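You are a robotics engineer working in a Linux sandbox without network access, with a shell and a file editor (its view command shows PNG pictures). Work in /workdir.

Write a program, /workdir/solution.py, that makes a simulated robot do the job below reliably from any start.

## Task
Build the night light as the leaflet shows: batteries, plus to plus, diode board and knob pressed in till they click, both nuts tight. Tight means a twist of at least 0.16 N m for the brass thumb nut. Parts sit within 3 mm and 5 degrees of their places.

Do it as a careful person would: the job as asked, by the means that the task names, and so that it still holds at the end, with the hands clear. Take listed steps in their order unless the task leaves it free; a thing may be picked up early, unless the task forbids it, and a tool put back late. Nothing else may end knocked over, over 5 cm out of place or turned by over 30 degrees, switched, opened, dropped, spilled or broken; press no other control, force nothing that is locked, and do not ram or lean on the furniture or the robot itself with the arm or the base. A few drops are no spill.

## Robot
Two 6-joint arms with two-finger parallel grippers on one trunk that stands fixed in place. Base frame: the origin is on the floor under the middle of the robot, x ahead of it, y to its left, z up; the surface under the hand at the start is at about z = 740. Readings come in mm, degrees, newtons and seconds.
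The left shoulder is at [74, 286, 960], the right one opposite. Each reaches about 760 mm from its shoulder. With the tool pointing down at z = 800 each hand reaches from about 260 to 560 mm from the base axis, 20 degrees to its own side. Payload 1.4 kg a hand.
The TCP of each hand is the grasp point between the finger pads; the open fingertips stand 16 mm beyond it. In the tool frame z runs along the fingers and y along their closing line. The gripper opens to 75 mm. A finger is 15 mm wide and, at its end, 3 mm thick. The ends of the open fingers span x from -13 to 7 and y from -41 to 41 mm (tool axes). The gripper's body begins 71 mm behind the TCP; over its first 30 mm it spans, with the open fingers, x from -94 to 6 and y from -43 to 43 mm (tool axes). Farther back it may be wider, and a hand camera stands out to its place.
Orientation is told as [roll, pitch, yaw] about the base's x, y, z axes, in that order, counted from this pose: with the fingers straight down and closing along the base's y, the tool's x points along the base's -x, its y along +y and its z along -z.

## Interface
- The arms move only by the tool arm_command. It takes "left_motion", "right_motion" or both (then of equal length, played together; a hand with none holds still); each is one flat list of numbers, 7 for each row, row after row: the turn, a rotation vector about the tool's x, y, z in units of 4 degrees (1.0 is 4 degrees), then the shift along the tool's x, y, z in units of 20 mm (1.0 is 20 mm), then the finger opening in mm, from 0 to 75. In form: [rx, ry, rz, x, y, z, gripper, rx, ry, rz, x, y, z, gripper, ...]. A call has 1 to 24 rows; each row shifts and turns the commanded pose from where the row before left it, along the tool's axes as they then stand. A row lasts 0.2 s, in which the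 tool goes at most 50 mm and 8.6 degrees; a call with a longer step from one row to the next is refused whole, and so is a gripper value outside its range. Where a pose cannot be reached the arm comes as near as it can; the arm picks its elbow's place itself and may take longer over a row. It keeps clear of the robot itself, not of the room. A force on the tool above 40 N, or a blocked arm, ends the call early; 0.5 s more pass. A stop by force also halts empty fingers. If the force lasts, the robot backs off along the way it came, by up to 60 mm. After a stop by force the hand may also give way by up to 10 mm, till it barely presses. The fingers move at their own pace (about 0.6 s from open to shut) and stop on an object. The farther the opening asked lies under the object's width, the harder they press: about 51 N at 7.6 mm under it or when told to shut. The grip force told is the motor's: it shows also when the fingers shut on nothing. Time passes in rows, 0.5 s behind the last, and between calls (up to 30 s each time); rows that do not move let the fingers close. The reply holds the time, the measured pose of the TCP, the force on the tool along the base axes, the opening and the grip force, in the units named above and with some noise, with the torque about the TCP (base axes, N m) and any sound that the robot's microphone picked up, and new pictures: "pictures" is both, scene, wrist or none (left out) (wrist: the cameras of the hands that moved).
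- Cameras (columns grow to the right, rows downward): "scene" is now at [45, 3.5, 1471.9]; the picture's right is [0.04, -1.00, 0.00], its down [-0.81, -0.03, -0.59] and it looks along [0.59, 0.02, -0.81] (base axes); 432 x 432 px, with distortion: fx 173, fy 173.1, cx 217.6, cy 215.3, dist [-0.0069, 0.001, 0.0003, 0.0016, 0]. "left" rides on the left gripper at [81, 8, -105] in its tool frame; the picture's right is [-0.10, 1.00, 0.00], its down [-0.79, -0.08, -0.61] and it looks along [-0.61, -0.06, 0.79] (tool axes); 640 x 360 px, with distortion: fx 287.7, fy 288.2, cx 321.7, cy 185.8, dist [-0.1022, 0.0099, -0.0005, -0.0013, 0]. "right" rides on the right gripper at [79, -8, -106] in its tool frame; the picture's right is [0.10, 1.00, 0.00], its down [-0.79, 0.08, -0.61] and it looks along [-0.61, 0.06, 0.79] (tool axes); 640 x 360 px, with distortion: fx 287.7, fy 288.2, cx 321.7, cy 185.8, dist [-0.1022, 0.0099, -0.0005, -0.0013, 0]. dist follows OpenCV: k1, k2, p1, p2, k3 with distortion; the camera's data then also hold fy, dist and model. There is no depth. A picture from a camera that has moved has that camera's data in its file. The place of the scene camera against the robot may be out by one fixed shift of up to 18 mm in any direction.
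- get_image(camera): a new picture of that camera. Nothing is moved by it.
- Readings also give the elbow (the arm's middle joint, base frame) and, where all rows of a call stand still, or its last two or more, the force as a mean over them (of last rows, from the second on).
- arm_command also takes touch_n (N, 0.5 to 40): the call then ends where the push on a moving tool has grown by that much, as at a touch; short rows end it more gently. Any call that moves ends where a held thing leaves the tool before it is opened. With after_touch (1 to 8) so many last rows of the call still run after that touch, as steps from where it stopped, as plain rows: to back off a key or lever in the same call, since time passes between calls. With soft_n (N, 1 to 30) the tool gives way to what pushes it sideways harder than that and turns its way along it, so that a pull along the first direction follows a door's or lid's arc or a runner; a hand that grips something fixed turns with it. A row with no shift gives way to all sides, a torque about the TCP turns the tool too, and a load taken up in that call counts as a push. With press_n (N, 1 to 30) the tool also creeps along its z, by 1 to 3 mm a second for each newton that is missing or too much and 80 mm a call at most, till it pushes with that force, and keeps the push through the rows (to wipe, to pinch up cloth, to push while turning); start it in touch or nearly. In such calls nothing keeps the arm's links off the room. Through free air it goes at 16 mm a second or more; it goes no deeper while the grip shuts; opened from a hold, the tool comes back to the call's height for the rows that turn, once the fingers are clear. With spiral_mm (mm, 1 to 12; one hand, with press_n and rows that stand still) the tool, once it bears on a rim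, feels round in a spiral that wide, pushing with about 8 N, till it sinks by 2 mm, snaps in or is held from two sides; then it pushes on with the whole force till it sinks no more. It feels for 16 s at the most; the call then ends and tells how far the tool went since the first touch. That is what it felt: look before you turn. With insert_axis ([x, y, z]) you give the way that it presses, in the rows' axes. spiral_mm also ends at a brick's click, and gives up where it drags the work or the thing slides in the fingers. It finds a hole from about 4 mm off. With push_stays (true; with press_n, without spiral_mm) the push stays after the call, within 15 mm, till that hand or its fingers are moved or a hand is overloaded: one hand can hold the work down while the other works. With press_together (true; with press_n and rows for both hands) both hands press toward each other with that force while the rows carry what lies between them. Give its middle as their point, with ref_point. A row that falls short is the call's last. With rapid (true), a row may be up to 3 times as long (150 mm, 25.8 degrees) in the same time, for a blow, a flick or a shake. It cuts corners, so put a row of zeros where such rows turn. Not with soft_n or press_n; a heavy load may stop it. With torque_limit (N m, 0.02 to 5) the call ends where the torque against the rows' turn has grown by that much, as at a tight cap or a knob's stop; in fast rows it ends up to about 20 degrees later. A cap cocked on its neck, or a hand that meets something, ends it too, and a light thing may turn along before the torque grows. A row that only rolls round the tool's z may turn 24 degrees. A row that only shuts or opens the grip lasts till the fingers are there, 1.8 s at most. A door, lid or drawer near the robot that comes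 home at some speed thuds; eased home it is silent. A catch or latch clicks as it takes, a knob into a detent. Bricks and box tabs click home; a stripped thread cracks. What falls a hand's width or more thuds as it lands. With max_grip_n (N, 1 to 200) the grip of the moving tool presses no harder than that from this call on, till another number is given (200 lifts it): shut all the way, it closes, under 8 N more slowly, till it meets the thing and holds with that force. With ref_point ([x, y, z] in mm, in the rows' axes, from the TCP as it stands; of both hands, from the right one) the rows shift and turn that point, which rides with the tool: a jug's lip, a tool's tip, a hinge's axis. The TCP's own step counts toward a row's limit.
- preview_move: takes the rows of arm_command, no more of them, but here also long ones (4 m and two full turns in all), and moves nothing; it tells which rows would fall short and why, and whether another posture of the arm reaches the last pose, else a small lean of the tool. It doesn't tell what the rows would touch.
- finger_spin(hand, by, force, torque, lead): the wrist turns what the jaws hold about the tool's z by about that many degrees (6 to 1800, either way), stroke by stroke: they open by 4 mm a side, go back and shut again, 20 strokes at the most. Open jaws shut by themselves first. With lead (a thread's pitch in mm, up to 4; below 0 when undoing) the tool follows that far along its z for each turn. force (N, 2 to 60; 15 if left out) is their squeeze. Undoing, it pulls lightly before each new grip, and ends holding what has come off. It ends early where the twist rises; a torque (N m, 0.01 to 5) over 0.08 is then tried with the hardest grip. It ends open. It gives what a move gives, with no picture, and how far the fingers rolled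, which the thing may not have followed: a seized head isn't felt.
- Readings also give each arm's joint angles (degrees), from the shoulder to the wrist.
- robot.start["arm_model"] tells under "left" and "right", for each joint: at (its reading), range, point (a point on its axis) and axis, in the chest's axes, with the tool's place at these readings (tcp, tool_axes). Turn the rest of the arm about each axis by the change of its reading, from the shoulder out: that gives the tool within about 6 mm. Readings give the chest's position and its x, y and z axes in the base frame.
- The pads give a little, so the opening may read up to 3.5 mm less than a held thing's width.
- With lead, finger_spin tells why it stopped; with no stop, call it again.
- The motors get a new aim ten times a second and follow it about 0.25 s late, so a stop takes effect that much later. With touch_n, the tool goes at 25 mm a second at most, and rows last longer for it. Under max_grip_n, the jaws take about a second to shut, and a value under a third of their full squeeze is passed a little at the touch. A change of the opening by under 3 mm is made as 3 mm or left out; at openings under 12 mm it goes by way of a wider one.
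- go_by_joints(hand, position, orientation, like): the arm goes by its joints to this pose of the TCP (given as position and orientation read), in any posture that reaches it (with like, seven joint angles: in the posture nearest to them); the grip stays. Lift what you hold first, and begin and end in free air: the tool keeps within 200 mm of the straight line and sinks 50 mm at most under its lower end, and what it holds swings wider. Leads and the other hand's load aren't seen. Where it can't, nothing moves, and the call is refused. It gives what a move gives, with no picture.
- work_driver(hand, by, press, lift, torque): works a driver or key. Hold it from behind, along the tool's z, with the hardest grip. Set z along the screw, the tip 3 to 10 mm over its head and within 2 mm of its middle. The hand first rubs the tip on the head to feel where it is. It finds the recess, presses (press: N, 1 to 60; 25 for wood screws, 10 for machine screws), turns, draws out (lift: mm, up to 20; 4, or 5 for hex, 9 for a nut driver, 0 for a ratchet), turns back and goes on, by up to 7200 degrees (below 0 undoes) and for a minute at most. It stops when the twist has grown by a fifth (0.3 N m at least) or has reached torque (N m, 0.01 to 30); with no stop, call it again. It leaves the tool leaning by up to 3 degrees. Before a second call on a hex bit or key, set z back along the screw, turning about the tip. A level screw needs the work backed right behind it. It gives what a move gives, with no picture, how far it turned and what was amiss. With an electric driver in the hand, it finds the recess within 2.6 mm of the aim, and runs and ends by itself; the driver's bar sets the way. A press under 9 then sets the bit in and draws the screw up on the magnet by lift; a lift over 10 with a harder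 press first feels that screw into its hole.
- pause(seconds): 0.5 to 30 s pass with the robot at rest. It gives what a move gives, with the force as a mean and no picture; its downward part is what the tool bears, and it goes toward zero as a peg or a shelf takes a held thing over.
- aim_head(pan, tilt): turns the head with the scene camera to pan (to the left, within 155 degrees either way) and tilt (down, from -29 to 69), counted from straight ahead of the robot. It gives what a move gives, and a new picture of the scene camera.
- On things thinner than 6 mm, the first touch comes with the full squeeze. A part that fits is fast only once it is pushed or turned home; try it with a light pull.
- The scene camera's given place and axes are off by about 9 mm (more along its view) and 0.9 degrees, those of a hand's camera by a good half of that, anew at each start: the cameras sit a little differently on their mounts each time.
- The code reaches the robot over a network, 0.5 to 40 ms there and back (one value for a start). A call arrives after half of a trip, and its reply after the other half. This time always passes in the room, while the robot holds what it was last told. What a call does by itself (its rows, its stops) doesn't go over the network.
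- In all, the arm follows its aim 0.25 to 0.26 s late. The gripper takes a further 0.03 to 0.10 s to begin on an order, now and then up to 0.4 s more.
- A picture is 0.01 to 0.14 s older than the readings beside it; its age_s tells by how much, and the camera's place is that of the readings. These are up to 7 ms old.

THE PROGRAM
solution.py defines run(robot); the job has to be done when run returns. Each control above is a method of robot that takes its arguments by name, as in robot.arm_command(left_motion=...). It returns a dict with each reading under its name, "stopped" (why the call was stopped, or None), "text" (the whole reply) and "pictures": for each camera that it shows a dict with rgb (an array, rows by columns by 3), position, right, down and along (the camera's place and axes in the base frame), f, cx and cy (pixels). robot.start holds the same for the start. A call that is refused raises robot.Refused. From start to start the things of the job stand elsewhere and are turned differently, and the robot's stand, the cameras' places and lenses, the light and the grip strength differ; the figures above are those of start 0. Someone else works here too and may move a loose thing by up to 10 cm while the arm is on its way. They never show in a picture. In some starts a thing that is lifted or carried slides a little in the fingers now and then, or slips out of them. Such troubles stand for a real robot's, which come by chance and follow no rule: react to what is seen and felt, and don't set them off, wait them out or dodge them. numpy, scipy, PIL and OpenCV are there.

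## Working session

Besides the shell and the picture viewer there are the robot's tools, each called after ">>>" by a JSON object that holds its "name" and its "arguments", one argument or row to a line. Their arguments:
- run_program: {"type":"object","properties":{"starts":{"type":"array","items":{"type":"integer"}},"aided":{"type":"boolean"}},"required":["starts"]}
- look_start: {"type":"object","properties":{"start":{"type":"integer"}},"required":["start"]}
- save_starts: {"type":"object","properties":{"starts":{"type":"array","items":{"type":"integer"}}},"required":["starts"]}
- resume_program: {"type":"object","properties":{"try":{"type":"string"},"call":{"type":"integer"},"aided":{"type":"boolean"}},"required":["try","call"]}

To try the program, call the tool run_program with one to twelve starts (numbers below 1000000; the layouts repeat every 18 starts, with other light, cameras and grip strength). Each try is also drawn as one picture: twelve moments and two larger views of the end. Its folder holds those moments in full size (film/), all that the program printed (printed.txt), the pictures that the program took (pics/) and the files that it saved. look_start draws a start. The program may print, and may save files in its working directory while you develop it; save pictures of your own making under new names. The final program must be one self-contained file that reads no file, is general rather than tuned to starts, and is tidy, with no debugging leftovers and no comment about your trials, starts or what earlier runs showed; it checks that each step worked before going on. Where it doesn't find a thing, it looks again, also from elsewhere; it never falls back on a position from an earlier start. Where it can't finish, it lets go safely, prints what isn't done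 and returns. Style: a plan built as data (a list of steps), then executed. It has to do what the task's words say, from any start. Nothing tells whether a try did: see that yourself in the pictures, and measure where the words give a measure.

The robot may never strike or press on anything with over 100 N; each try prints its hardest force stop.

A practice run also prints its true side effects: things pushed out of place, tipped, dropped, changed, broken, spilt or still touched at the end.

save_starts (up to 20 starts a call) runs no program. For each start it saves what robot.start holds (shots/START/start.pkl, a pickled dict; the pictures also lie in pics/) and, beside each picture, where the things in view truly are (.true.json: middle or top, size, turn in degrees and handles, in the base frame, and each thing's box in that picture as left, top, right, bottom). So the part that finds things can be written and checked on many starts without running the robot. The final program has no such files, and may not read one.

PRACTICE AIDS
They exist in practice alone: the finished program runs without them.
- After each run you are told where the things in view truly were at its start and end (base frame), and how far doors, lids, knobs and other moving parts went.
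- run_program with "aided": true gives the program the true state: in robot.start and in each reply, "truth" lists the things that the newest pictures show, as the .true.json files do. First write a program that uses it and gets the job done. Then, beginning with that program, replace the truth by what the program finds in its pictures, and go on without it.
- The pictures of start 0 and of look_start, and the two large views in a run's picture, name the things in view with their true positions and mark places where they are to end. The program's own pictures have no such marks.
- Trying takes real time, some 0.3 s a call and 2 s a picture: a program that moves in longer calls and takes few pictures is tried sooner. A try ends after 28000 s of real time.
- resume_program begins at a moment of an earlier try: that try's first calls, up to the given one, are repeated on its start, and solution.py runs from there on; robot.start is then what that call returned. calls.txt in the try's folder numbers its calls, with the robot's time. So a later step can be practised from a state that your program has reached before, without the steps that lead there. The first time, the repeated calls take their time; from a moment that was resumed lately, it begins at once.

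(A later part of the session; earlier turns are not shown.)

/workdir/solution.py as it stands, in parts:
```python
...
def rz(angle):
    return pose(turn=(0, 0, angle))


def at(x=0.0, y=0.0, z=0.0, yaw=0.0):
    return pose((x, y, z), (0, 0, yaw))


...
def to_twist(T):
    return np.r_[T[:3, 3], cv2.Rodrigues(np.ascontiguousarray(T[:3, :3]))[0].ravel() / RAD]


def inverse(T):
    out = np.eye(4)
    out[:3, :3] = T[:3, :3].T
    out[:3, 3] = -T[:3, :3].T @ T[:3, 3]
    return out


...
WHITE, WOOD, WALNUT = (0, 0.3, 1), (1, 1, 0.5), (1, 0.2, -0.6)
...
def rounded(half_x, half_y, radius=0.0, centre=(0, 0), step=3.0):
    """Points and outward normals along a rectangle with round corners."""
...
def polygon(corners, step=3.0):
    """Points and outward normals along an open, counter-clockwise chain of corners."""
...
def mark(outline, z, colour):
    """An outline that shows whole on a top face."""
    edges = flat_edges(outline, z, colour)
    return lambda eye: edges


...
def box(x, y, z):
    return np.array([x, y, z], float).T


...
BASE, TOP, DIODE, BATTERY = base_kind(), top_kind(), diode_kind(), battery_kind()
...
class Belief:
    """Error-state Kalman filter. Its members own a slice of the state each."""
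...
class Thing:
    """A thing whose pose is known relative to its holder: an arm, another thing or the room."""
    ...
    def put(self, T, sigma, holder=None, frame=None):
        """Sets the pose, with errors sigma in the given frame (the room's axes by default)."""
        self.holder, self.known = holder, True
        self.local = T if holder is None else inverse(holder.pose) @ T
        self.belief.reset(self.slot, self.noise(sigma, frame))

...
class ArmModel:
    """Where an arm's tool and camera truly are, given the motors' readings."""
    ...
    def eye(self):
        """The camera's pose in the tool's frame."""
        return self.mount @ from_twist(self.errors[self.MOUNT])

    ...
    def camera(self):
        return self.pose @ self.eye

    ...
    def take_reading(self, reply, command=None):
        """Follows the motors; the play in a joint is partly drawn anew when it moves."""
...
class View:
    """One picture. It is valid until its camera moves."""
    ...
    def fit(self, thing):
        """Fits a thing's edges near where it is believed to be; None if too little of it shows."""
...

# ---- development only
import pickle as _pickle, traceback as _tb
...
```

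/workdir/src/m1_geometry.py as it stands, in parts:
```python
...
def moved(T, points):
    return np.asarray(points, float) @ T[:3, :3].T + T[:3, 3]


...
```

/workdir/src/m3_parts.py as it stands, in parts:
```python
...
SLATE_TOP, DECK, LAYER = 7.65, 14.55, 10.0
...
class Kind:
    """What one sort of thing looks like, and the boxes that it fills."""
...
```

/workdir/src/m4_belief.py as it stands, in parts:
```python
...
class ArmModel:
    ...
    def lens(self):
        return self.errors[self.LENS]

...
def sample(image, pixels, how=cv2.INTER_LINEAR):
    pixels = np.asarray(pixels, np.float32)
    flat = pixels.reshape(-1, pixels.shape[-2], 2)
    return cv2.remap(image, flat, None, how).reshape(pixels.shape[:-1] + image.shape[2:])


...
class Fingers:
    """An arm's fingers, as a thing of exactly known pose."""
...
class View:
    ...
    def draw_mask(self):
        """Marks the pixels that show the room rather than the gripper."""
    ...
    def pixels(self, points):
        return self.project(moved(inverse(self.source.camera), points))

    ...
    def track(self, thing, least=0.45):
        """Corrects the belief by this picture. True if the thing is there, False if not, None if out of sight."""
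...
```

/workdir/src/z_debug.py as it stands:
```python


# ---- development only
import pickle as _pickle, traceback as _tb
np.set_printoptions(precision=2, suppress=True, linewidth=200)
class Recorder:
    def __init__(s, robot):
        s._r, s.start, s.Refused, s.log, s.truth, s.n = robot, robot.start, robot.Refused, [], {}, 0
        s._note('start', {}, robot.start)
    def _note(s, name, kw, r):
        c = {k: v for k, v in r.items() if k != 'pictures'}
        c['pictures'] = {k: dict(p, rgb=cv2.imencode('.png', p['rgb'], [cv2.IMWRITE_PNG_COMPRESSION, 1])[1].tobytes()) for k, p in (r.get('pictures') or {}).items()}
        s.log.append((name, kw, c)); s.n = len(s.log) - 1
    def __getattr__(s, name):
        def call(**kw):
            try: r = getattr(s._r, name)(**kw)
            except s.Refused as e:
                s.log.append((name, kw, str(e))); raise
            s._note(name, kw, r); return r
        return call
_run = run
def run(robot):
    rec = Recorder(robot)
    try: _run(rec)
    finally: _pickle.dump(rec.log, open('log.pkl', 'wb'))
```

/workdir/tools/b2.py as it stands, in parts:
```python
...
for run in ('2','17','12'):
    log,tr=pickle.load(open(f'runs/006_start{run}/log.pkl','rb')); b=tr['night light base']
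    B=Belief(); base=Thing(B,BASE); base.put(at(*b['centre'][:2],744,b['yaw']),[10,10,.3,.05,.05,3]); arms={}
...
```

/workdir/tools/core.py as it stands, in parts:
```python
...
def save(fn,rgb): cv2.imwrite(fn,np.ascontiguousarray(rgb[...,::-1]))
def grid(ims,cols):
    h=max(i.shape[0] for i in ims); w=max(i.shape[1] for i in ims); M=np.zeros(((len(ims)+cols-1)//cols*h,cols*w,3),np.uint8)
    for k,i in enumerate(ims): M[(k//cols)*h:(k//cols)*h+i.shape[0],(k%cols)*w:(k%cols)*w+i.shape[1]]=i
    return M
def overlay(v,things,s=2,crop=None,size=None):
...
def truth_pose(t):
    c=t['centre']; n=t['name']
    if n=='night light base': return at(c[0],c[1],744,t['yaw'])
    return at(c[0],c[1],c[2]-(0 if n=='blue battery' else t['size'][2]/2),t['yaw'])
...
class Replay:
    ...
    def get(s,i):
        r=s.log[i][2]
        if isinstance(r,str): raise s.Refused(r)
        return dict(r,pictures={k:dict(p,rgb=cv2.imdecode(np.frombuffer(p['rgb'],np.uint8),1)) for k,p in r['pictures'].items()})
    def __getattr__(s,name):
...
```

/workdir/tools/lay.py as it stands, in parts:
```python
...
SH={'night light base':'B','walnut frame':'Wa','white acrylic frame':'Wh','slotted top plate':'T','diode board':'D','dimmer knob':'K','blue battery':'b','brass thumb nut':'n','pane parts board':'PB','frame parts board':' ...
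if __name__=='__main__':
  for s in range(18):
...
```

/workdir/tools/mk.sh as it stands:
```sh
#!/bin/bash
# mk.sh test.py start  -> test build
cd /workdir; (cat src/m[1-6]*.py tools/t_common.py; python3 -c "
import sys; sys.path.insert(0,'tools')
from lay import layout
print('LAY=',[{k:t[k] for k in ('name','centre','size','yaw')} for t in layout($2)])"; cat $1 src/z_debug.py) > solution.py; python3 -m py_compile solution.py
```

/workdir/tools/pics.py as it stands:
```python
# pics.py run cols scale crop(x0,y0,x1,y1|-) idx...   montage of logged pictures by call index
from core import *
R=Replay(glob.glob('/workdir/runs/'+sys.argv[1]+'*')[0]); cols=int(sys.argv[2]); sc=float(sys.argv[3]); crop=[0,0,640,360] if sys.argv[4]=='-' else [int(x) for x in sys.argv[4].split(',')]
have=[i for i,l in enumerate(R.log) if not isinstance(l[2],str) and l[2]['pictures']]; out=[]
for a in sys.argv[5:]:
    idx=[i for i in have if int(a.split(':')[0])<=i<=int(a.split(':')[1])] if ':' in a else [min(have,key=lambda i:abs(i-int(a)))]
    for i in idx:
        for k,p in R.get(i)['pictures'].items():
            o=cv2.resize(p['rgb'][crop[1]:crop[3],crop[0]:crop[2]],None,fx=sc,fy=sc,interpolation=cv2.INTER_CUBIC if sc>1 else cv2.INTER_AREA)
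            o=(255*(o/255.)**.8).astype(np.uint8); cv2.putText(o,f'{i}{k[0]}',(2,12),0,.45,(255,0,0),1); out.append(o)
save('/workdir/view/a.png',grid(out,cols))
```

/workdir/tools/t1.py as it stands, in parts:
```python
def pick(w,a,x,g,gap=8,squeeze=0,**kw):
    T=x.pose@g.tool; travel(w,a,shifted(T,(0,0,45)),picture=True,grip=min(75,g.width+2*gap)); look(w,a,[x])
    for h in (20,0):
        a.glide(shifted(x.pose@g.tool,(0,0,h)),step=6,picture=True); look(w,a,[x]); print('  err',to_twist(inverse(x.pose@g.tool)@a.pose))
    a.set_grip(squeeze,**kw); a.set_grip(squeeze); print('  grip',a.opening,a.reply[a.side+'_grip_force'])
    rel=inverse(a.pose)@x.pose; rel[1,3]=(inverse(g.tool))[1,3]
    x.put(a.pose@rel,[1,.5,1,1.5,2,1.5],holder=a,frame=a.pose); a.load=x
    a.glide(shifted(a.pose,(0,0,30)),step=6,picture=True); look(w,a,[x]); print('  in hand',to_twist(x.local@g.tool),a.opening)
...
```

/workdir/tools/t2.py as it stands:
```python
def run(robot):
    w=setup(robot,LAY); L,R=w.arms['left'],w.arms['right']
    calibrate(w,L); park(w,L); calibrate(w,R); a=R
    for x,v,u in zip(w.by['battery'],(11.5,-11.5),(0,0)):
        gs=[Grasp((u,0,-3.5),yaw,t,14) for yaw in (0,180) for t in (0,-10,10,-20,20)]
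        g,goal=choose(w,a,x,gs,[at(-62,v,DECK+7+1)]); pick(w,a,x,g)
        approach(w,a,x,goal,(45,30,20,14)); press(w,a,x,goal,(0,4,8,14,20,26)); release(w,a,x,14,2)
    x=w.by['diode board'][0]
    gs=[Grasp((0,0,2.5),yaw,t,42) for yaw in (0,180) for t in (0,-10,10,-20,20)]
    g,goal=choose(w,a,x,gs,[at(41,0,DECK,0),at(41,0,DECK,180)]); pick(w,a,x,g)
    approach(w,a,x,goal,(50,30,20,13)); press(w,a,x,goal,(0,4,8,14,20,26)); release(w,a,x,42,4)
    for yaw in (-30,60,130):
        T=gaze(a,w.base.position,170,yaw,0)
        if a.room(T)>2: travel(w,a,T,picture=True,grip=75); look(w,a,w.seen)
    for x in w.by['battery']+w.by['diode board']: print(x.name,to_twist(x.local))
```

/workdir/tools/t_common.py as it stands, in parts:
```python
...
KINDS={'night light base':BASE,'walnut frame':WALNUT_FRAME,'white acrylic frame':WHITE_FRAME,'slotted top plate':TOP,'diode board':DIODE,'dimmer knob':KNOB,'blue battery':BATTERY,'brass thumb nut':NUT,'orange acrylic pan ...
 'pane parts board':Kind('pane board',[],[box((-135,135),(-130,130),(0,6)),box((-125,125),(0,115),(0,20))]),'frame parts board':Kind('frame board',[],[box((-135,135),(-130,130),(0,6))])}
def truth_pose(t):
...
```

View /workdir/view/a.png

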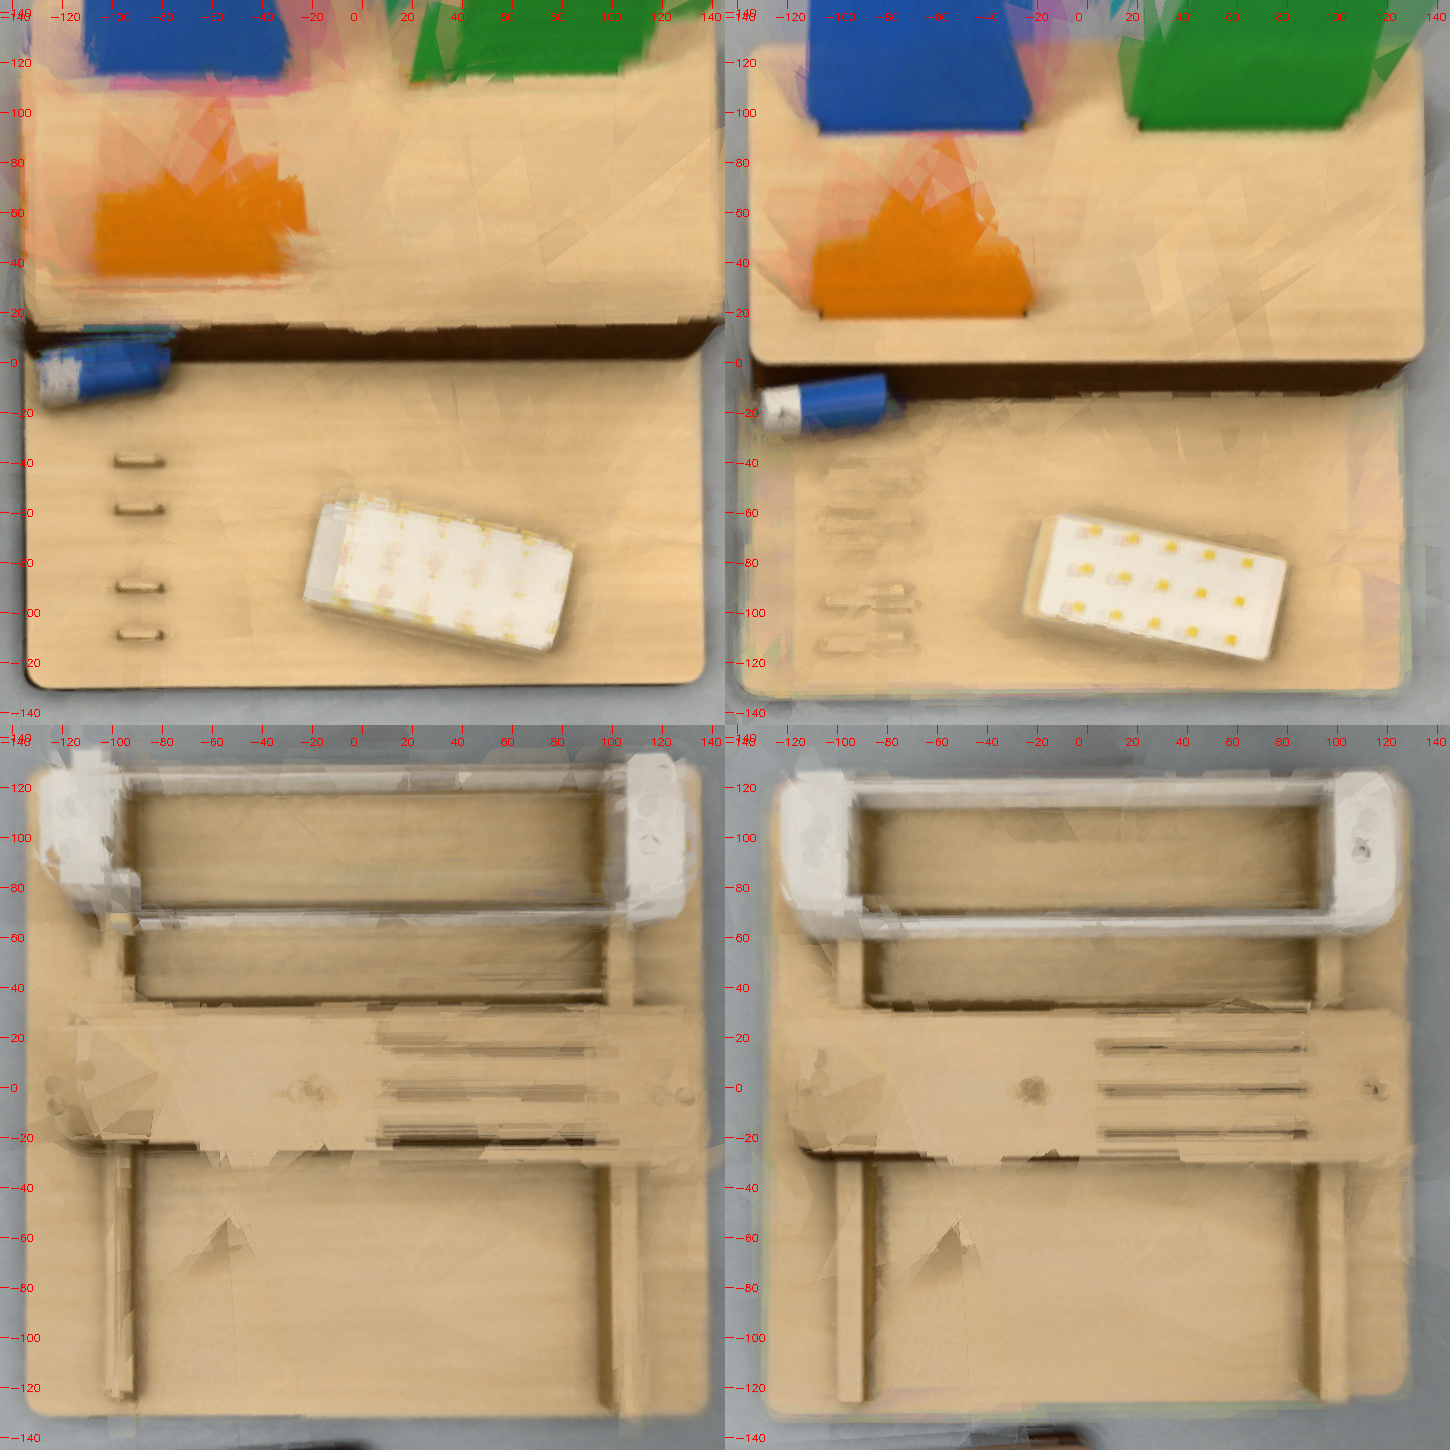

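```bash
cd /workdir; cat >> src/m3_parts.py <<'E'
PANE_BOARD = Kind("pane board",
                  [mark(polygon([(-135, -8), (-135, -122)], 4), 6, WALNUT), mark(polygon([(-127, -130), (127, -130)], 4), 6, WALNUT),
                   mark(polygon([(135, -122), (135, -8)], 4), 6, WALNUT), mark(rounded(135, 65, 8, (0, 65), 4), 20, WALNUT)],
                  [box((-135, 135), (-130, 130), (0, 6)), box((-135, 135), (0, 130), (0, 20))]
                  + [box((-99, -79), (y - 1.5, y + 1.5), (0, 10)) for y in (-40, -60, -90, -110)])
FRAME_BOARD = Kind("frame board", [mark(rounded(135, 130, 8, step=4), 6, WALNUT)],
                   [box((-135, 135), (-130, 130), (0, 6))] + [box((x - 5, x + 5), (-126, 126), (0, 16)) for x in (-96, 96)])
E
python3 - <<'E'
s=open('tools/t_common.py').read()
a=s.index(" 'pane parts board'"); b=s.index('\n',a)
s=s[:a]+" 'pane parts board':PANE_BOARD,'frame parts board':FRAME_BOARD}"+s[b:]
open('tools/t_common.py','w').write(s)
s=open('tools/t1.py').read()
s=s.replace("    rel=inverse(a.pose)@x.pose;","    assert abs(a.opening-g.width)<4\n    rel=inverse(a.pose)@x.pose;")
open('tools/t1.py','w').write(s)
s=open('tools/t2.py').read()
s=s.replace("zip(w.by['battery'],(11.5,-11.5),(0,0))","zip(w.by['battery'][::-1],(11.5,-11.5),(-13,14))").replace("[at(-62,v,DECK+7+1)]); pick(w,a,x,g)","[at(-62,v,DECK+7+1)],3.5); pick(w,a,x,g,3.5 if u>0 else 8)")
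open('tools/t2.py','w').write(s)
E
cat tools/t1.py tools/t2.py > /tmp/t.py; tools/mk.sh /tmp/t.py 17
```

```text
(no output)
```

>>> {"name": "run_program", "arguments": {
  "starts": [17],
  "aided": true
}}

```text
start 17: the program ran to its end; ended at 156 s after 72 calls; force stops 0; side effects: none; picture: runs/013_start17/film.png
truly, at the start (base frame, mm): night light base middle [366.0, -11.0, 769.0], turned 167.0 degrees; walnut frame middle [306.0, 451.0, 755.0], turned -86.0 degrees; white acrylic frame middle [503.0, 332.0, 761.0], turned -97.0 degrees; slotted top plate middle [414.0, 343.0, 761.0], turned -97.0 degrees; orange acrylic pane middle [432.0, -261.0, 775.0], turned -87.0 degrees; green acrylic pane middle [514.0, -385.0, 793.0], turned -87.0 degrees; blue acrylic pane middle [507.0, -257.0, 810.0], turned -87.0 degrees; diode board middle [329.0, -362.0, 751.0], turned 81.0 degrees; dimmer knob middle [336.0, -151.0, 747.0], turned -100.0 degrees; blue battery middle [399.0, -223.0, 753.0], turned 101.0 degrees; blue battery middle [269.0, -157.0, 747.0], turned -148.0 degrees; brass thumb nut middle [233.0, -311.0, 747.0], turned 168.0 degrees; brass thumb nut middle [244.0, -435.0, 747.0], turned 56.0 degrees; pane parts board middle [416.0, -328.0, 750.0], turned -87.0 degrees; frame parts board middle [414.0, 343.0, 748.0], turned -97.0 degrees
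truly, at the end (base frame, mm): night light base middle [367.0, -11.0, 769.0], turned 167.0 degrees; walnut frame middle [306.0, 451.0, 755.0], turned -86.0 degrees; white acrylic frame middle [503.0, 332.0, 761.0], turned -97.0 degrees; slotted top plate middle [414.0, 343.0, 761.0], turned -97.0 degrees; orange acrylic pane middle [432.0, -261.0, 775.0], turned -87.0 degrees; green acrylic pane middle [514.0, -385.0, 793.0], turned -87.0 degrees; diode board middle [328.0, -3.0, 767.0], turned -11.0 degrees; dimmer knob middle [336.0, -151.0, 747.0], turned -100.0 degrees; blue battery middle [430.0, -14.0, 772.0], turned 167.0 degrees; blue battery middle [425.0, -36.0, 775.0], turned 170.0 degrees; brass thumb nut middle [244.0, -435.0, 747.0], turned 56.0 degrees; frame parts board middle [414.0, 343.0, 748.0], turned -97.0 degrees; pane parts board middle [416.0, -328.0, 750.0], turned -87.0 degrees; night light leaflet middle [705.0, 116.0, 873.0], turned -92.0 degrees
59 -0.54  0.26  0.13  0.07  0.09]
  grip 41.6 52.2
 [55] diode :0.92/108/0.5
  in hand [-0.33  0.01 -1.55  0.29 -0.29  0.03] 41.6
 [57] base:1.00/110/2.4 diode :0.97/114/1.4
  off [-4.62 -1.09 47.34 -0.34  0.64  0.29]
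 [58] base:0.99/109/2.9 diode :0.98/116/0.5
  h 30 off [ 0.99  2.33 31.65  0.3  -0.63  0.01] [-0.2 -0.3  0.9]
 [59] base:0.97/122/1.4 diode :1.00/118/0.5
  h 20 off [ 1.54 -0.97 18.71 -0.07 -0.35  0.13] [-0.6  1.4  0.7]
 [60] base:0.96/117/1.7 diode :0.99/117/0.3
  h 13 off [ 0.92 -0.77 13.31 -0.15 -0.21 -0.35] [-0.9  0.1  0.6]
 [61] base:0.95/117/1.1 diode :1.00/118/0.3
  f 0 off [ 0.88 -1.24  9.21 -0.11 -0.28 -0.3 ] [-0.9 -0.5  7.5] [] ([329.0, -4.0, 770.0], -13.0, 0) hand [ 1.13 -0.03 17.15]
 [62] base:0.94/115/1.7 diode :1.00/118/0.2
  f 4 off [ 0.77 -1.21  9.06 -0.07 -0.32 -0.28] [-0.2 -1.1 12.1] [] ([329.0, -4.0, 770.0], -13.0, 0) hand [ 1.13 -0.03 17.15]
 [63] base:0.93/115/1.5 diode :1.00/118/0.2
  f 8 off [ 1.01 -1.17  9.11 -0.08 -0.37 -0.25] [-3.6 -4.2 14.8] [] ([329.0, -4.0, 770.0], -13.0, 0) hand [ 1.13 -0.03 17.15]
 [64] base:0.97/119/3.1 diode :1.00/118/0.2
  f 14 off [ 1.36 -1.15  9.08 -0.19 -0.46 -0.24] [-3.8 -3.4 21.3] [] ([329.0, -4.0, 770.0], -13.0, 0) hand [ 1.11 -0.03 17.16]
 [65] base:0.95/117/3.7 diode :1.00/118/0.2
  f 20 off [ 1.34 -1.11  9.08 -0.2  -0.54 -0.18] [-2.3 -2.5 27.6] [] ([329.0, -4.0, 770.0], -13.0, 0) hand [ 1.1  -0.03 17.16]
 [66] base:0.19/25/1.5! diode :1.00/118/0.2
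  f 26 off [-0.32 -4.78  4.36 -0.96 -0.13 -0.2 ] [-0.3 -1.4 32. ] [] ([329.0, -4.0, 770.0], -13.0, 0) hand [ 1.1  -0.03 17.16]
 [69] base:0.90/225/2.8 diode :1.00/156/5.7!
  released [ 39.46   1.04  25.07   0.73  -0.2  179.73] ([328.0, -3.0, 767.0], -11.0, 5) ([367.0, -11.0, 769.0], 167.0, 0)
 [70] base:0.93/202/2.3 walnut:-! white :-! top pl:-! orange:-! green :-! blue p:-! diode :1.00/90/5.5! knob:0.94/47/6.8! batter:0.68/40/1.7 batter:0.41/29/2.3! nut:-! nut:-! pane b:1.00/52/2.7 frame :-!
 [71] base:0.86/285/2.2 walnut:-! white :-! top pl:-! orange:-! green :-! blue p:-! diode :0.97/152/5.6! knob:-! batter:0.20/4/1.0! batter:0.48/31/3.4 nut:-! nut:-! pane b:-! frame :-!
 [72] base:0.89/231/3.4 walnut:-! white :0.69/49/2.6 top pl:0.79/78/1.5 orange:-! green :-! blue p:-! diode :0.99/114/5.9! knob:-! batter:0.37/18/2.5! batter:0.14/4/0.3! nut:-! nut:-! pane b:-! frame :1.00/22/0.6
battery [-60.23 -11.29  24.88   0.     0.43  -0.8 ]
battery [-59.6   12.25  31.43   0.38  -2.9   -0.5 ]
diode board [ 39.46   1.04  25.07   0.73  -0.2  179.73]
```

```bash
cd /workdir; head -60 runs/013_start17/printed.txt | cut -c1-200
```

```text
left [ 0.57 -0.87  0.15 -0.47  1.77 -1.24  0.07  0.09  0.94  0.48 -1.4  -0.57  0.79  0.3  -0.17  0.47 -0.   -0.67  0.28]
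right [ 1.31 -1.49  1.06 -2.18  1.59 -0.82  0.07  0.09  0.78  0.49  3.05 -1.27  8.97 -0.16 -0.2   0.39  0.18 -0.93  0.63]
choose battery 0.0 0 (np.float64(16.55182638712489), np.float64(19.24452909800134))
 [12] batter:0.77/58/2.0
 [13] batter:0.77/58/2.3
  err [  0.96   0.04 -18.78   0.28   1.45  -0.2 ]
 [14] batter:0.70/52/3.8
  err [ 1.35 -1.72  1.49 -0.02  0.05  0.46]
  grip 13.2 52.4
 [17] batter:0.57/28/2.7
  in hand [-1.98  0.    0.68 -0.11 -2.35  2.11] 13.2
 [18] base:0.91/161/3.2 batter:0.64/32/1.6
  off [-0.09  3.2  48.22 -0.15 -0.45 -0.14]
 [19] base:0.87/150/2.0 batter:0.70/35/0.9
  h 30 off [-0.18 -0.82 31.38 -0.23  0.36 -0.09] [ 1.  -0.1  0.3]
 [20] base:0.86/153/2.2 batter:0.66/33/1.4
  h 20 off [-0.07  0.13 22.14 -0.31  0.24  0.37] [-0.4  0.   1.2]
 [21] base:0.92/159/1.9 batter:0.70/35/0.9
  h 14 off [-1.07 -0.66 12.74 -0.3   0.4   0.19] [-3.7 -1.4  0.3]
 [22] base:0.95/158/2.0 batter:0.62/30/1.1
  f 0 off [ 2.15  1.1   9.16 -0.03 -0.19  0.4 ] [-1.2 -0.9  7. ] [] ([421.0, -36.0, 779.0], 169.0, 5) hand [12.77  0.33 12.84]
 [23] base:0.92/154/2.6 batter:0.58/29/0.7
  f 4 off [ 2.25  1.09  9.3  -0.01 -0.34  0.52] [-6.1 -2.9  8.3] [] ([421.0, -36.0, 779.0], 169.0, 5) hand [12.91  0.35 12.62]
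 [24] base:0.94/157/2.8 batter:0.64/32/0.3
  f 8 off [ 2.39  1.14  9.34 -0.07 -0.23  0.65] [-1.7 -0.5 16.3] [] ([421.0, -36.0, 779.0], 170.0, 5) hand [12.93  0.35 12.56]
 [25] base:0.90/150/2.8 batter:0.66/33/0.5
  f 14 off [ 1.79  1.23  9.27  0.2  -0.24  0.5 ] [-8.4 -2.9 19.5] [] ([421.0, -37.0, 779.0], 169.0, 5) hand [12.74  0.34 12.82]
 [26] base:0.93/154/3.5 batter:0.62/31/0.3
  f 20 off [ 2.3   1.23  9.37  0.22 -0.44  0.6 ] [-7.6 -2.6 26.9] [] ([421.0, -37.0, 779.0], 169.0, 5) hand [12.88  0.32 12.64]
 [27] base:0.12/20/0.6! batter:0.64/32/0.3
  f 26 off [ 5.11  4.52  2.86  1.01 -0.86  0.63] [-2.9  0.2 32.6] [] ([421.0, -37.0, 779.0], 169.0, 5) hand [12.76  0.33 12.78]
 [30] base:0.94/175/3.3 batter:0.36/27/1.2!
  released [-58.76  13.39  32.87   0.36  -0.43   0.7 ] ([424.0, -36.0, 776.0], 167.0, 16) ([366.0, -11.0, 769.0], 167.0, 0)
choose battery 4.9913694314968735 -10 (np.float64(21.708803313641894), np.float64(-2.158036098163541))
 [31] batter:0.97/56/2.3
 [32] batter:0.79/55/1.1
  err [ -2.79   0.38 -20.78  -0.06  -0.03  -0.34]
 [33] batter:0.75/44/2.6
  err [-0.24 -2.31 -1.75  0.36  0.02 -0.03]
  grip 13.0 51.6
 [36] batter:1.00/23/1.0
  in hand [-0.41  0.1   0.22 -0.11 -0.39  0.82] 13.0
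 [37] base:0.93/171/1.4 batter:1.00/23/2.1
  off [ 3.61 -4.28 46.69 -0.58 -0.04  1.01]
 [38] base:0.97/172/3.1 batter:1.00/23/1.3
  h 30 off [-0.32  0.42 28.81  0.32 -0.31  0.32] [0.8 0.8 0.7]
 [39] base:0.93/166/0.9 batter:1.00/23/0.5
  h 20 off [-0.    1.36 18.   -0.08 -0.05 -0.17] [ 0.9  0.1 -0.2]
 [40] base:0.96/163/0.9 batter:1.00/23/0.6
  h 14 off [-1.79 -0.59 16.46 -0.41  0.25 -0.09] [-3.4 -3.5  0.3]
 [41] base:0.98/165/1.4 batter:1.00/23/0.6
  f 0 off [-2.14 -1.07 14.02 -0.28  0.56  0.2 ] [-0.6  0.   8.5] [] ([434.0, -13.0, 779.0], 167.0, 2) hand [-12.66  -0.08  15.62]
 [42] base:0.98/164/1.5 batter:1.00/23/2.9
  f 4 off [-2.11 -1.13 12.33 -0.47  4.15  0.04] [-0.1 -0.8  9.4] [] ([434.0, -13.0, 777.0], 167.0, 5) hand [-13.    -0.06  14.77]
 [43] base:0.94/143/1.8 batter:-!
  f 8 off [0.78 0.35 2.77 0.15 0.27 0.27] [-3.8 -1.3  9.4] [] ([430.0, -14.0, 772.0], 168.0, 15) hand [-13.    -0.06  14.77]
 [44] base:0.95/151/3.4 batter:0.50/7/1.5
  f 14 off [ 1.16  0.43  1.13  0.18 -0.74  0.16] [-4.5 -3.1 15.9] [] ([430.0, -14.0, 772.0], 168.0, 15) hand [-12.44  -0.12  16.1 ]
 [45] base:0.94/152/2.2 batter:-!
  f 20 off [ 1.37  0.42  1.36 -0.29 -0.27  0.06] [ 2.4  1.8 17.5] [] ([430.0, -14.0, 772.0], 167.0, 16) hand [-12.44  -0.12  16.08]
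```

```bash
cd /workdir; python3 tools/pics.py 013 4 2 230,70,420,260 20 21 22 27 30 39 41 43 47 59 61 69
```

```text
(no output)
```

View /workdir/view/a.png

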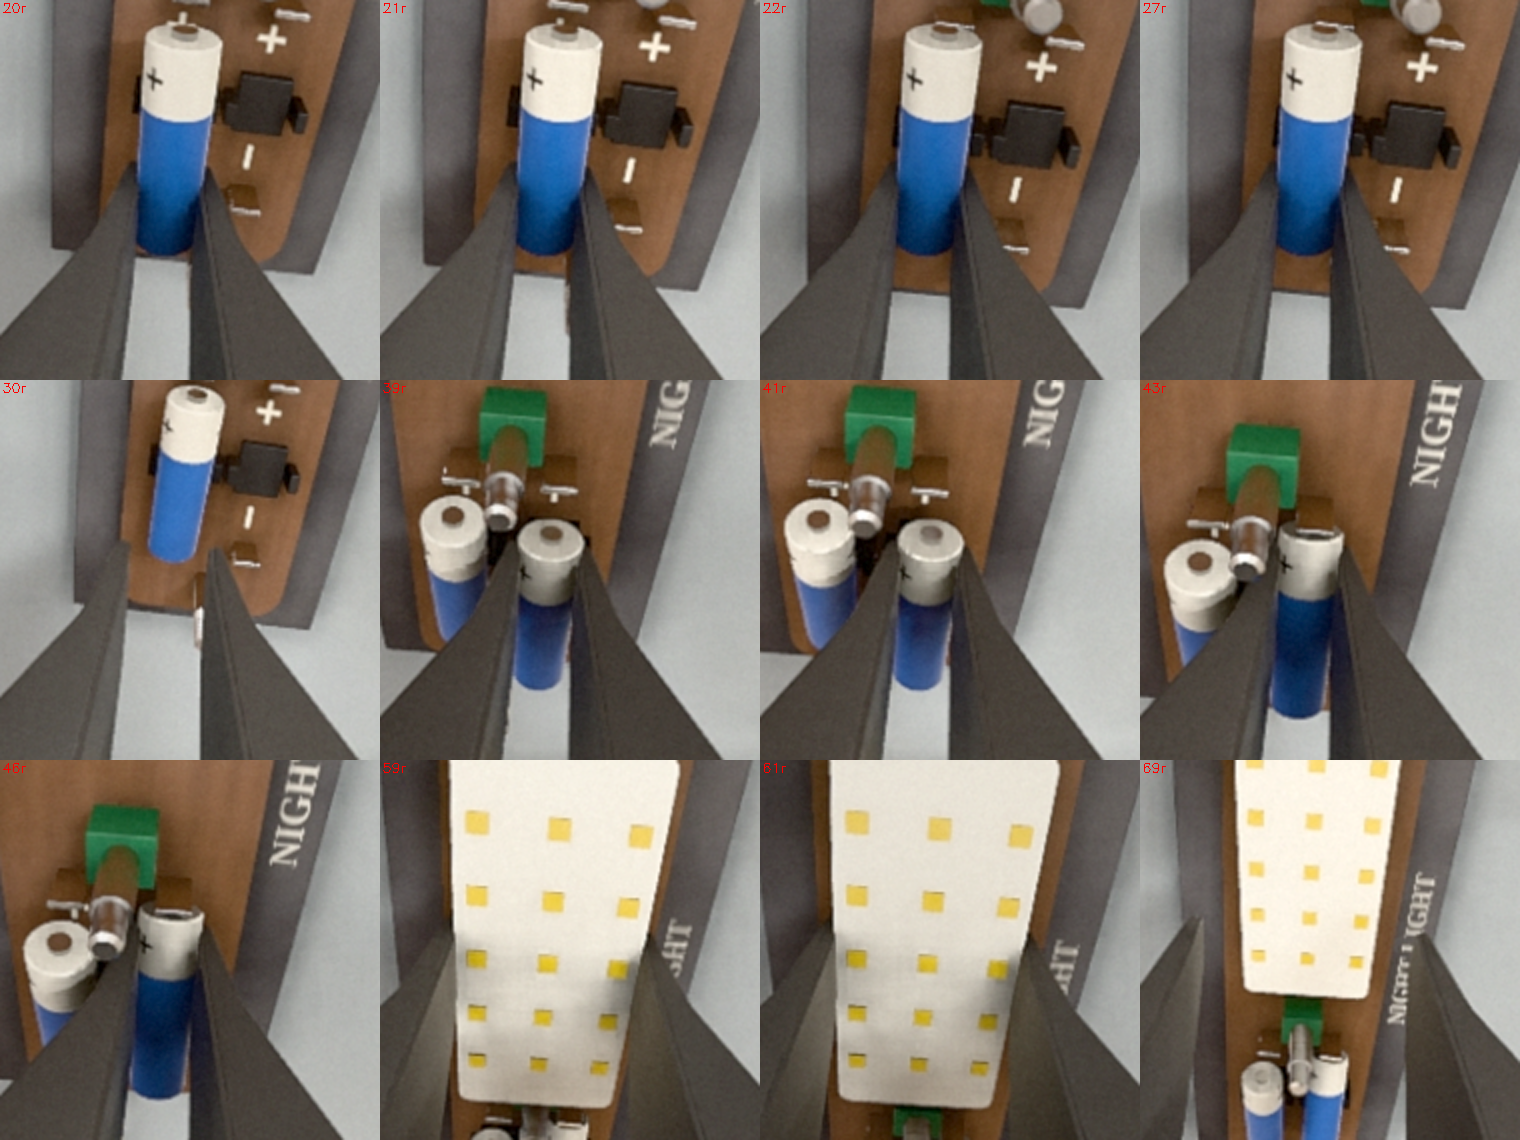

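```bash
cd /workdir; cat >> tools/core.py <<'E'
def replay_to(d,stop,hook=None):
    """run the run's own solution.py against its log up to a call; returns its globals and the locals of its frames"""
    d=glob.glob('/workdir/runs/'+d+'*')[0]; G={'__name__':'sol'}; src=open(d+'/solution.py').read().split('# ---- development only')[0]; exec(compile(src,'sol','exec'),G)
    if hook: hook(G)
    R=Replay(d,stop); import io,contextlib; loc={}
    try:
        with contextlib.redirect_stdout(io.StringIO()): G['run'](R)
    except EndOfLog:
        tb=sys.exc_info()[2]
        while tb:
            for k,v in tb.tb_frame.f_locals.items(): loc.setdefault(k,v)
            tb=tb.tb_next
    return G,loc,R
def free_fit(v,thing,sig=(3,3,3,2,2,2)):
    """pose in camera, from this picture alone"""
    B=v.source.belief; P=B.P.copy(); thing.belief.P[thing.slot,thing.slot]+=np.diag(np.array(sig,float)**2); f=v.fit(thing); B.P[:]=P; return f
E
cat > tools/b5.py <<'E'
from core import *
R=Replay(glob.glob('runs/013*')[0]); B=Belief(); a=ArmModel(B,'right',R.start,R.start['pictures']['right'])
a.errors[:19]=[ 1.31,-1.49,1.06,-2.18,1.59,-0.82,0.07,0.09,0.78,0.49,3.05,-1.27,8.97,-0.16,-0.2,0.39,0.18,-0.93,0.63]; B.P*=.01
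base=Thing(B,BASE); base.put(at(366,-11,744,167),[1,1,1,.3,.3,.5]); d=Thing(B,DIODE); out=[]
for i in (59,60,61,65,69,70,71,72):
    r=R.get(i); a.take_reading(r); t=[t for t in r['truth'] if t['name']=='diode board'][0]; d.put(truth_pose(t),[1,1,1,2,2,1]); v=View(a,r['pictures']['right'],[base,d])
    fb=free_fit(v,base); fd=free_fit(v,d); cov=np.linalg.inv(fb.information[:6,:6]+np.eye(6)*1e-4)
    print(i,'diode in base',to_twist(inverse(fb.relative)@fd.relative@rz(180)),'truth',to_twist(inverse(at(366.3,-11,744,167))@truth_pose(t))[:3],'eye',inverse(fb.relative)[:3,3].round(),'sd base',np.sqrt(np.diag(cov)),round(fb.share,2),round(fd.share,2))
    if i in (61,70,71,72): base.local=a.camera@fb.relative; d.local=a.camera@fd.relative; out.append(overlay(v,[base,d],2,size=(760,500)))
save('view/a.png',grid(out,2))
E
python3 tools/b5.py
```

```text
59 diode in base [44.14  0.92 33.49  0.06  0.22  0.13] truth [35.97  1.12 31.  ] eye [119.   4. 149.] sd base [0.71 0.07 0.26 0.2  0.21 0.05] 0.93 1.0
60 diode in base [45.03  0.66 28.18  0.26  0.18 -0.3 ] truth [36.94  1.35 25.  ] eye [120.   3. 144.] sd base [0.71 0.07 0.28 0.17 0.21 0.05] 0.96 1.0
61 diode in base [41.16  1.12 23.92  0.2   0.32 -0.26] truth [37.92  1.57 21.  ] eye [116.   4. 140.] sd base [0.95 0.07 0.25 0.16 0.2  0.05] 0.96 1.0
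65 diode in base [38.07  1.02 23.91  0.34  0.32 -0.11] truth [37.92  1.57 21.  ] eye [113.   3. 140.] sd base [0.54 0.06 0.24 0.16 0.2  0.05] 1.0 1.0
69 diode in base [40.19  1.03 20.98 -1.59 -4.96  1.7 ] truth [39.12  0.82 18.  ] eye [112.   4. 183.] sd base [0.85 0.05 0.21 0.27 0.19 0.04] 0.94 1.0
70 diode in base [41.67  0.89 20.88 -1.46 -4.37  1.77] truth [39.12  0.82 18.  ] eye [ 58.  -8. 163.] sd base [0.18 0.04 0.15 0.22 0.1  0.05] 0.93 1.0
71 diode in base [40.16  0.97 20.16 -2.5  -4.82  1.58] truth [39.12  0.82 18.  ] eye [ 16.  60. 159.] sd base [0.24 0.06 0.1  0.14 0.16 0.06] 0.84 0.99
72 diode in base [36.74  1.02 20.76 -2.12 -4.22  1.44] truth [39.12  0.82 18.  ] eye [-52.  31. 160.] sd base [0.19 0.06 0.21 0.24 0.15 0.06] 0.88 1.0
```

View /workdir/view/a.png

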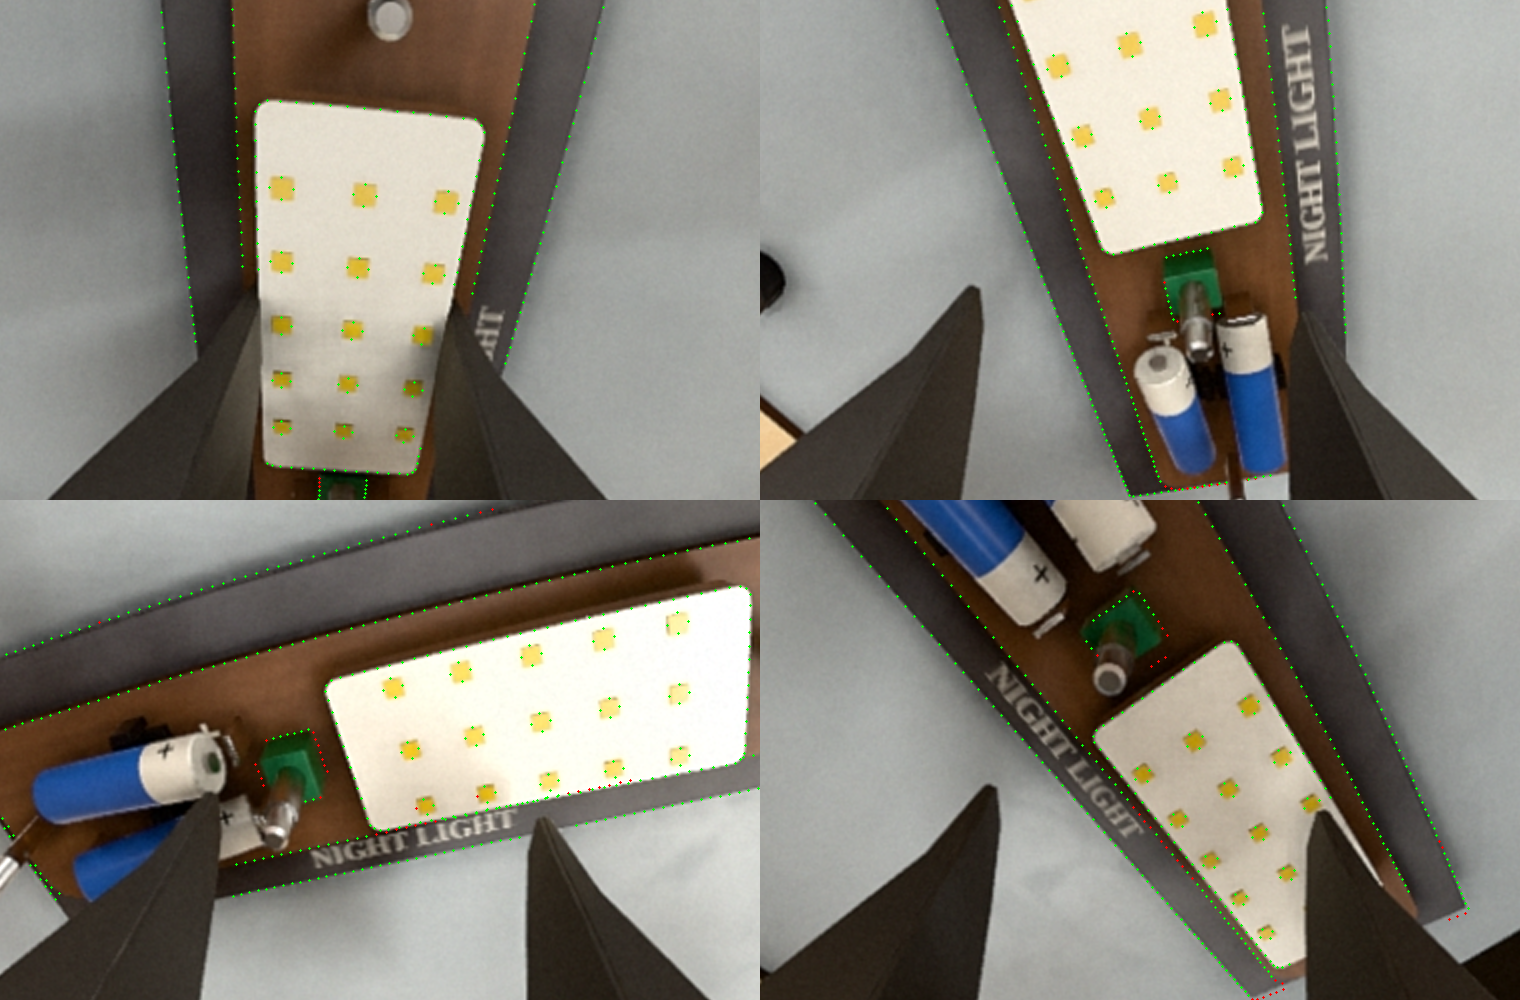

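```bash
cd /workdir; cat > tools/b6.py <<'E'
from core import *
import warnings; warnings.simplefilter('ignore')
views=[]
for run in ('2','17','12'):
    log,tr=pickle.load(open(f'runs/006_start{run}/log.pkl','rb')); b=tr['night light base']
    B=Belief(); base=Thing(B,BASE); base.put(at(*b['centre'][:2],743,b['yaw']),[10,10,.3,.05,.05,3]); arms={}
    for k,(side,q,r,im) in enumerate(log):
        if side not in arms: arms[side]=ArmModel(B,side,r,im); n=0
        a=arms[side]; a.take_reading(r,q); v=View(a,im,[base]); n+=1
        if n<3: v.track(Fingers(a)); v.draw_mask()
        if v.track(base,.8) and n>4: views.append(dict(run=run,side=side,im=im,rel=inverse(a.camera)@base.pose,lens=a.lens.copy(),free=np.packbits(v.free)))
pickle.dump(views,open('view/baseviews.pkl','wb'))
E
python3 tools/b6.py
cat >> tools/core.py <<'E'
class Cam:
    def __init__(s,d): s.lens=d['lens']; s.camera=inverse(d['rel'])
def mkview(d):
    v=View(Cam(d),d['im'],[]); v.free=np.unpackbits(d['free']).reshape(360,640); return v
def rect(v,T,z,xr,yr,s):
    X,Y=np.meshgrid(np.arange(xr[0],xr[1],1/s),np.arange(yr[1],yr[0],-1/s)); P=moved(T,np.stack([X,Y,X*0+z],-1)); px=v.pixels(P)
    o=sample(v.rgb,px,cv2.INTER_CUBIC).astype(np.float32); o[sample(v.free,px)==0]=np.nan; return o
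def ticks(o,xr,yr,s,d=10):
    o=np.ascontiguousarray(o)
    for x in range(int(xr[0]),int(xr[1]),d): p=int((x-xr[0])*s); cv2.line(o,(p,0),(p,6),(255,0,0)); cv2.putText(o,str(x),(p-10,16),0,.35,(255,255,0))
    for y in range(int(yr[0]),int(yr[1]),d): p=int((yr[1]-y)*s); cv2.line(o,(0,p),(6,p),(255,0,0)); cv2.putText(o,str(y),(8,p+4),0,.35,(255,255,0))
    return o
E
cat > tools/b7.py <<'E'
from core import *
import warnings; warnings.simplefilter('ignore')
D=pickle.load(open('view/baseviews.pkl','rb')); print(len(D)); out=[]
def med(ds,z,xr,yr,s):
    c=np.array([np.mean(xr),np.mean(yr),z]); ds=sorted(ds,key=lambda d:np.linalg.norm(inverse(d['rel'])[:3,3]-c))[:24]
    return ticks((255*(np.nan_to_num(np.nanmedian([rect(mkview(d),np.eye(4),z,xr,yr,s) for d in ds],0)).clip(0,255)/255)**.7).astype(np.uint8),xr,yr,s,5)
for run in ('2','17','12'): out.append(med([d for d in D if d['run']==run],SLATE_TOP,(-45,45),(-45,-30),16))
out.append(med(D,DECK,(-95,-5),(-20,20),16))
save('view/a.png',np.concatenate(out))
E
python3 tools/b7.py
```

```text
196
```

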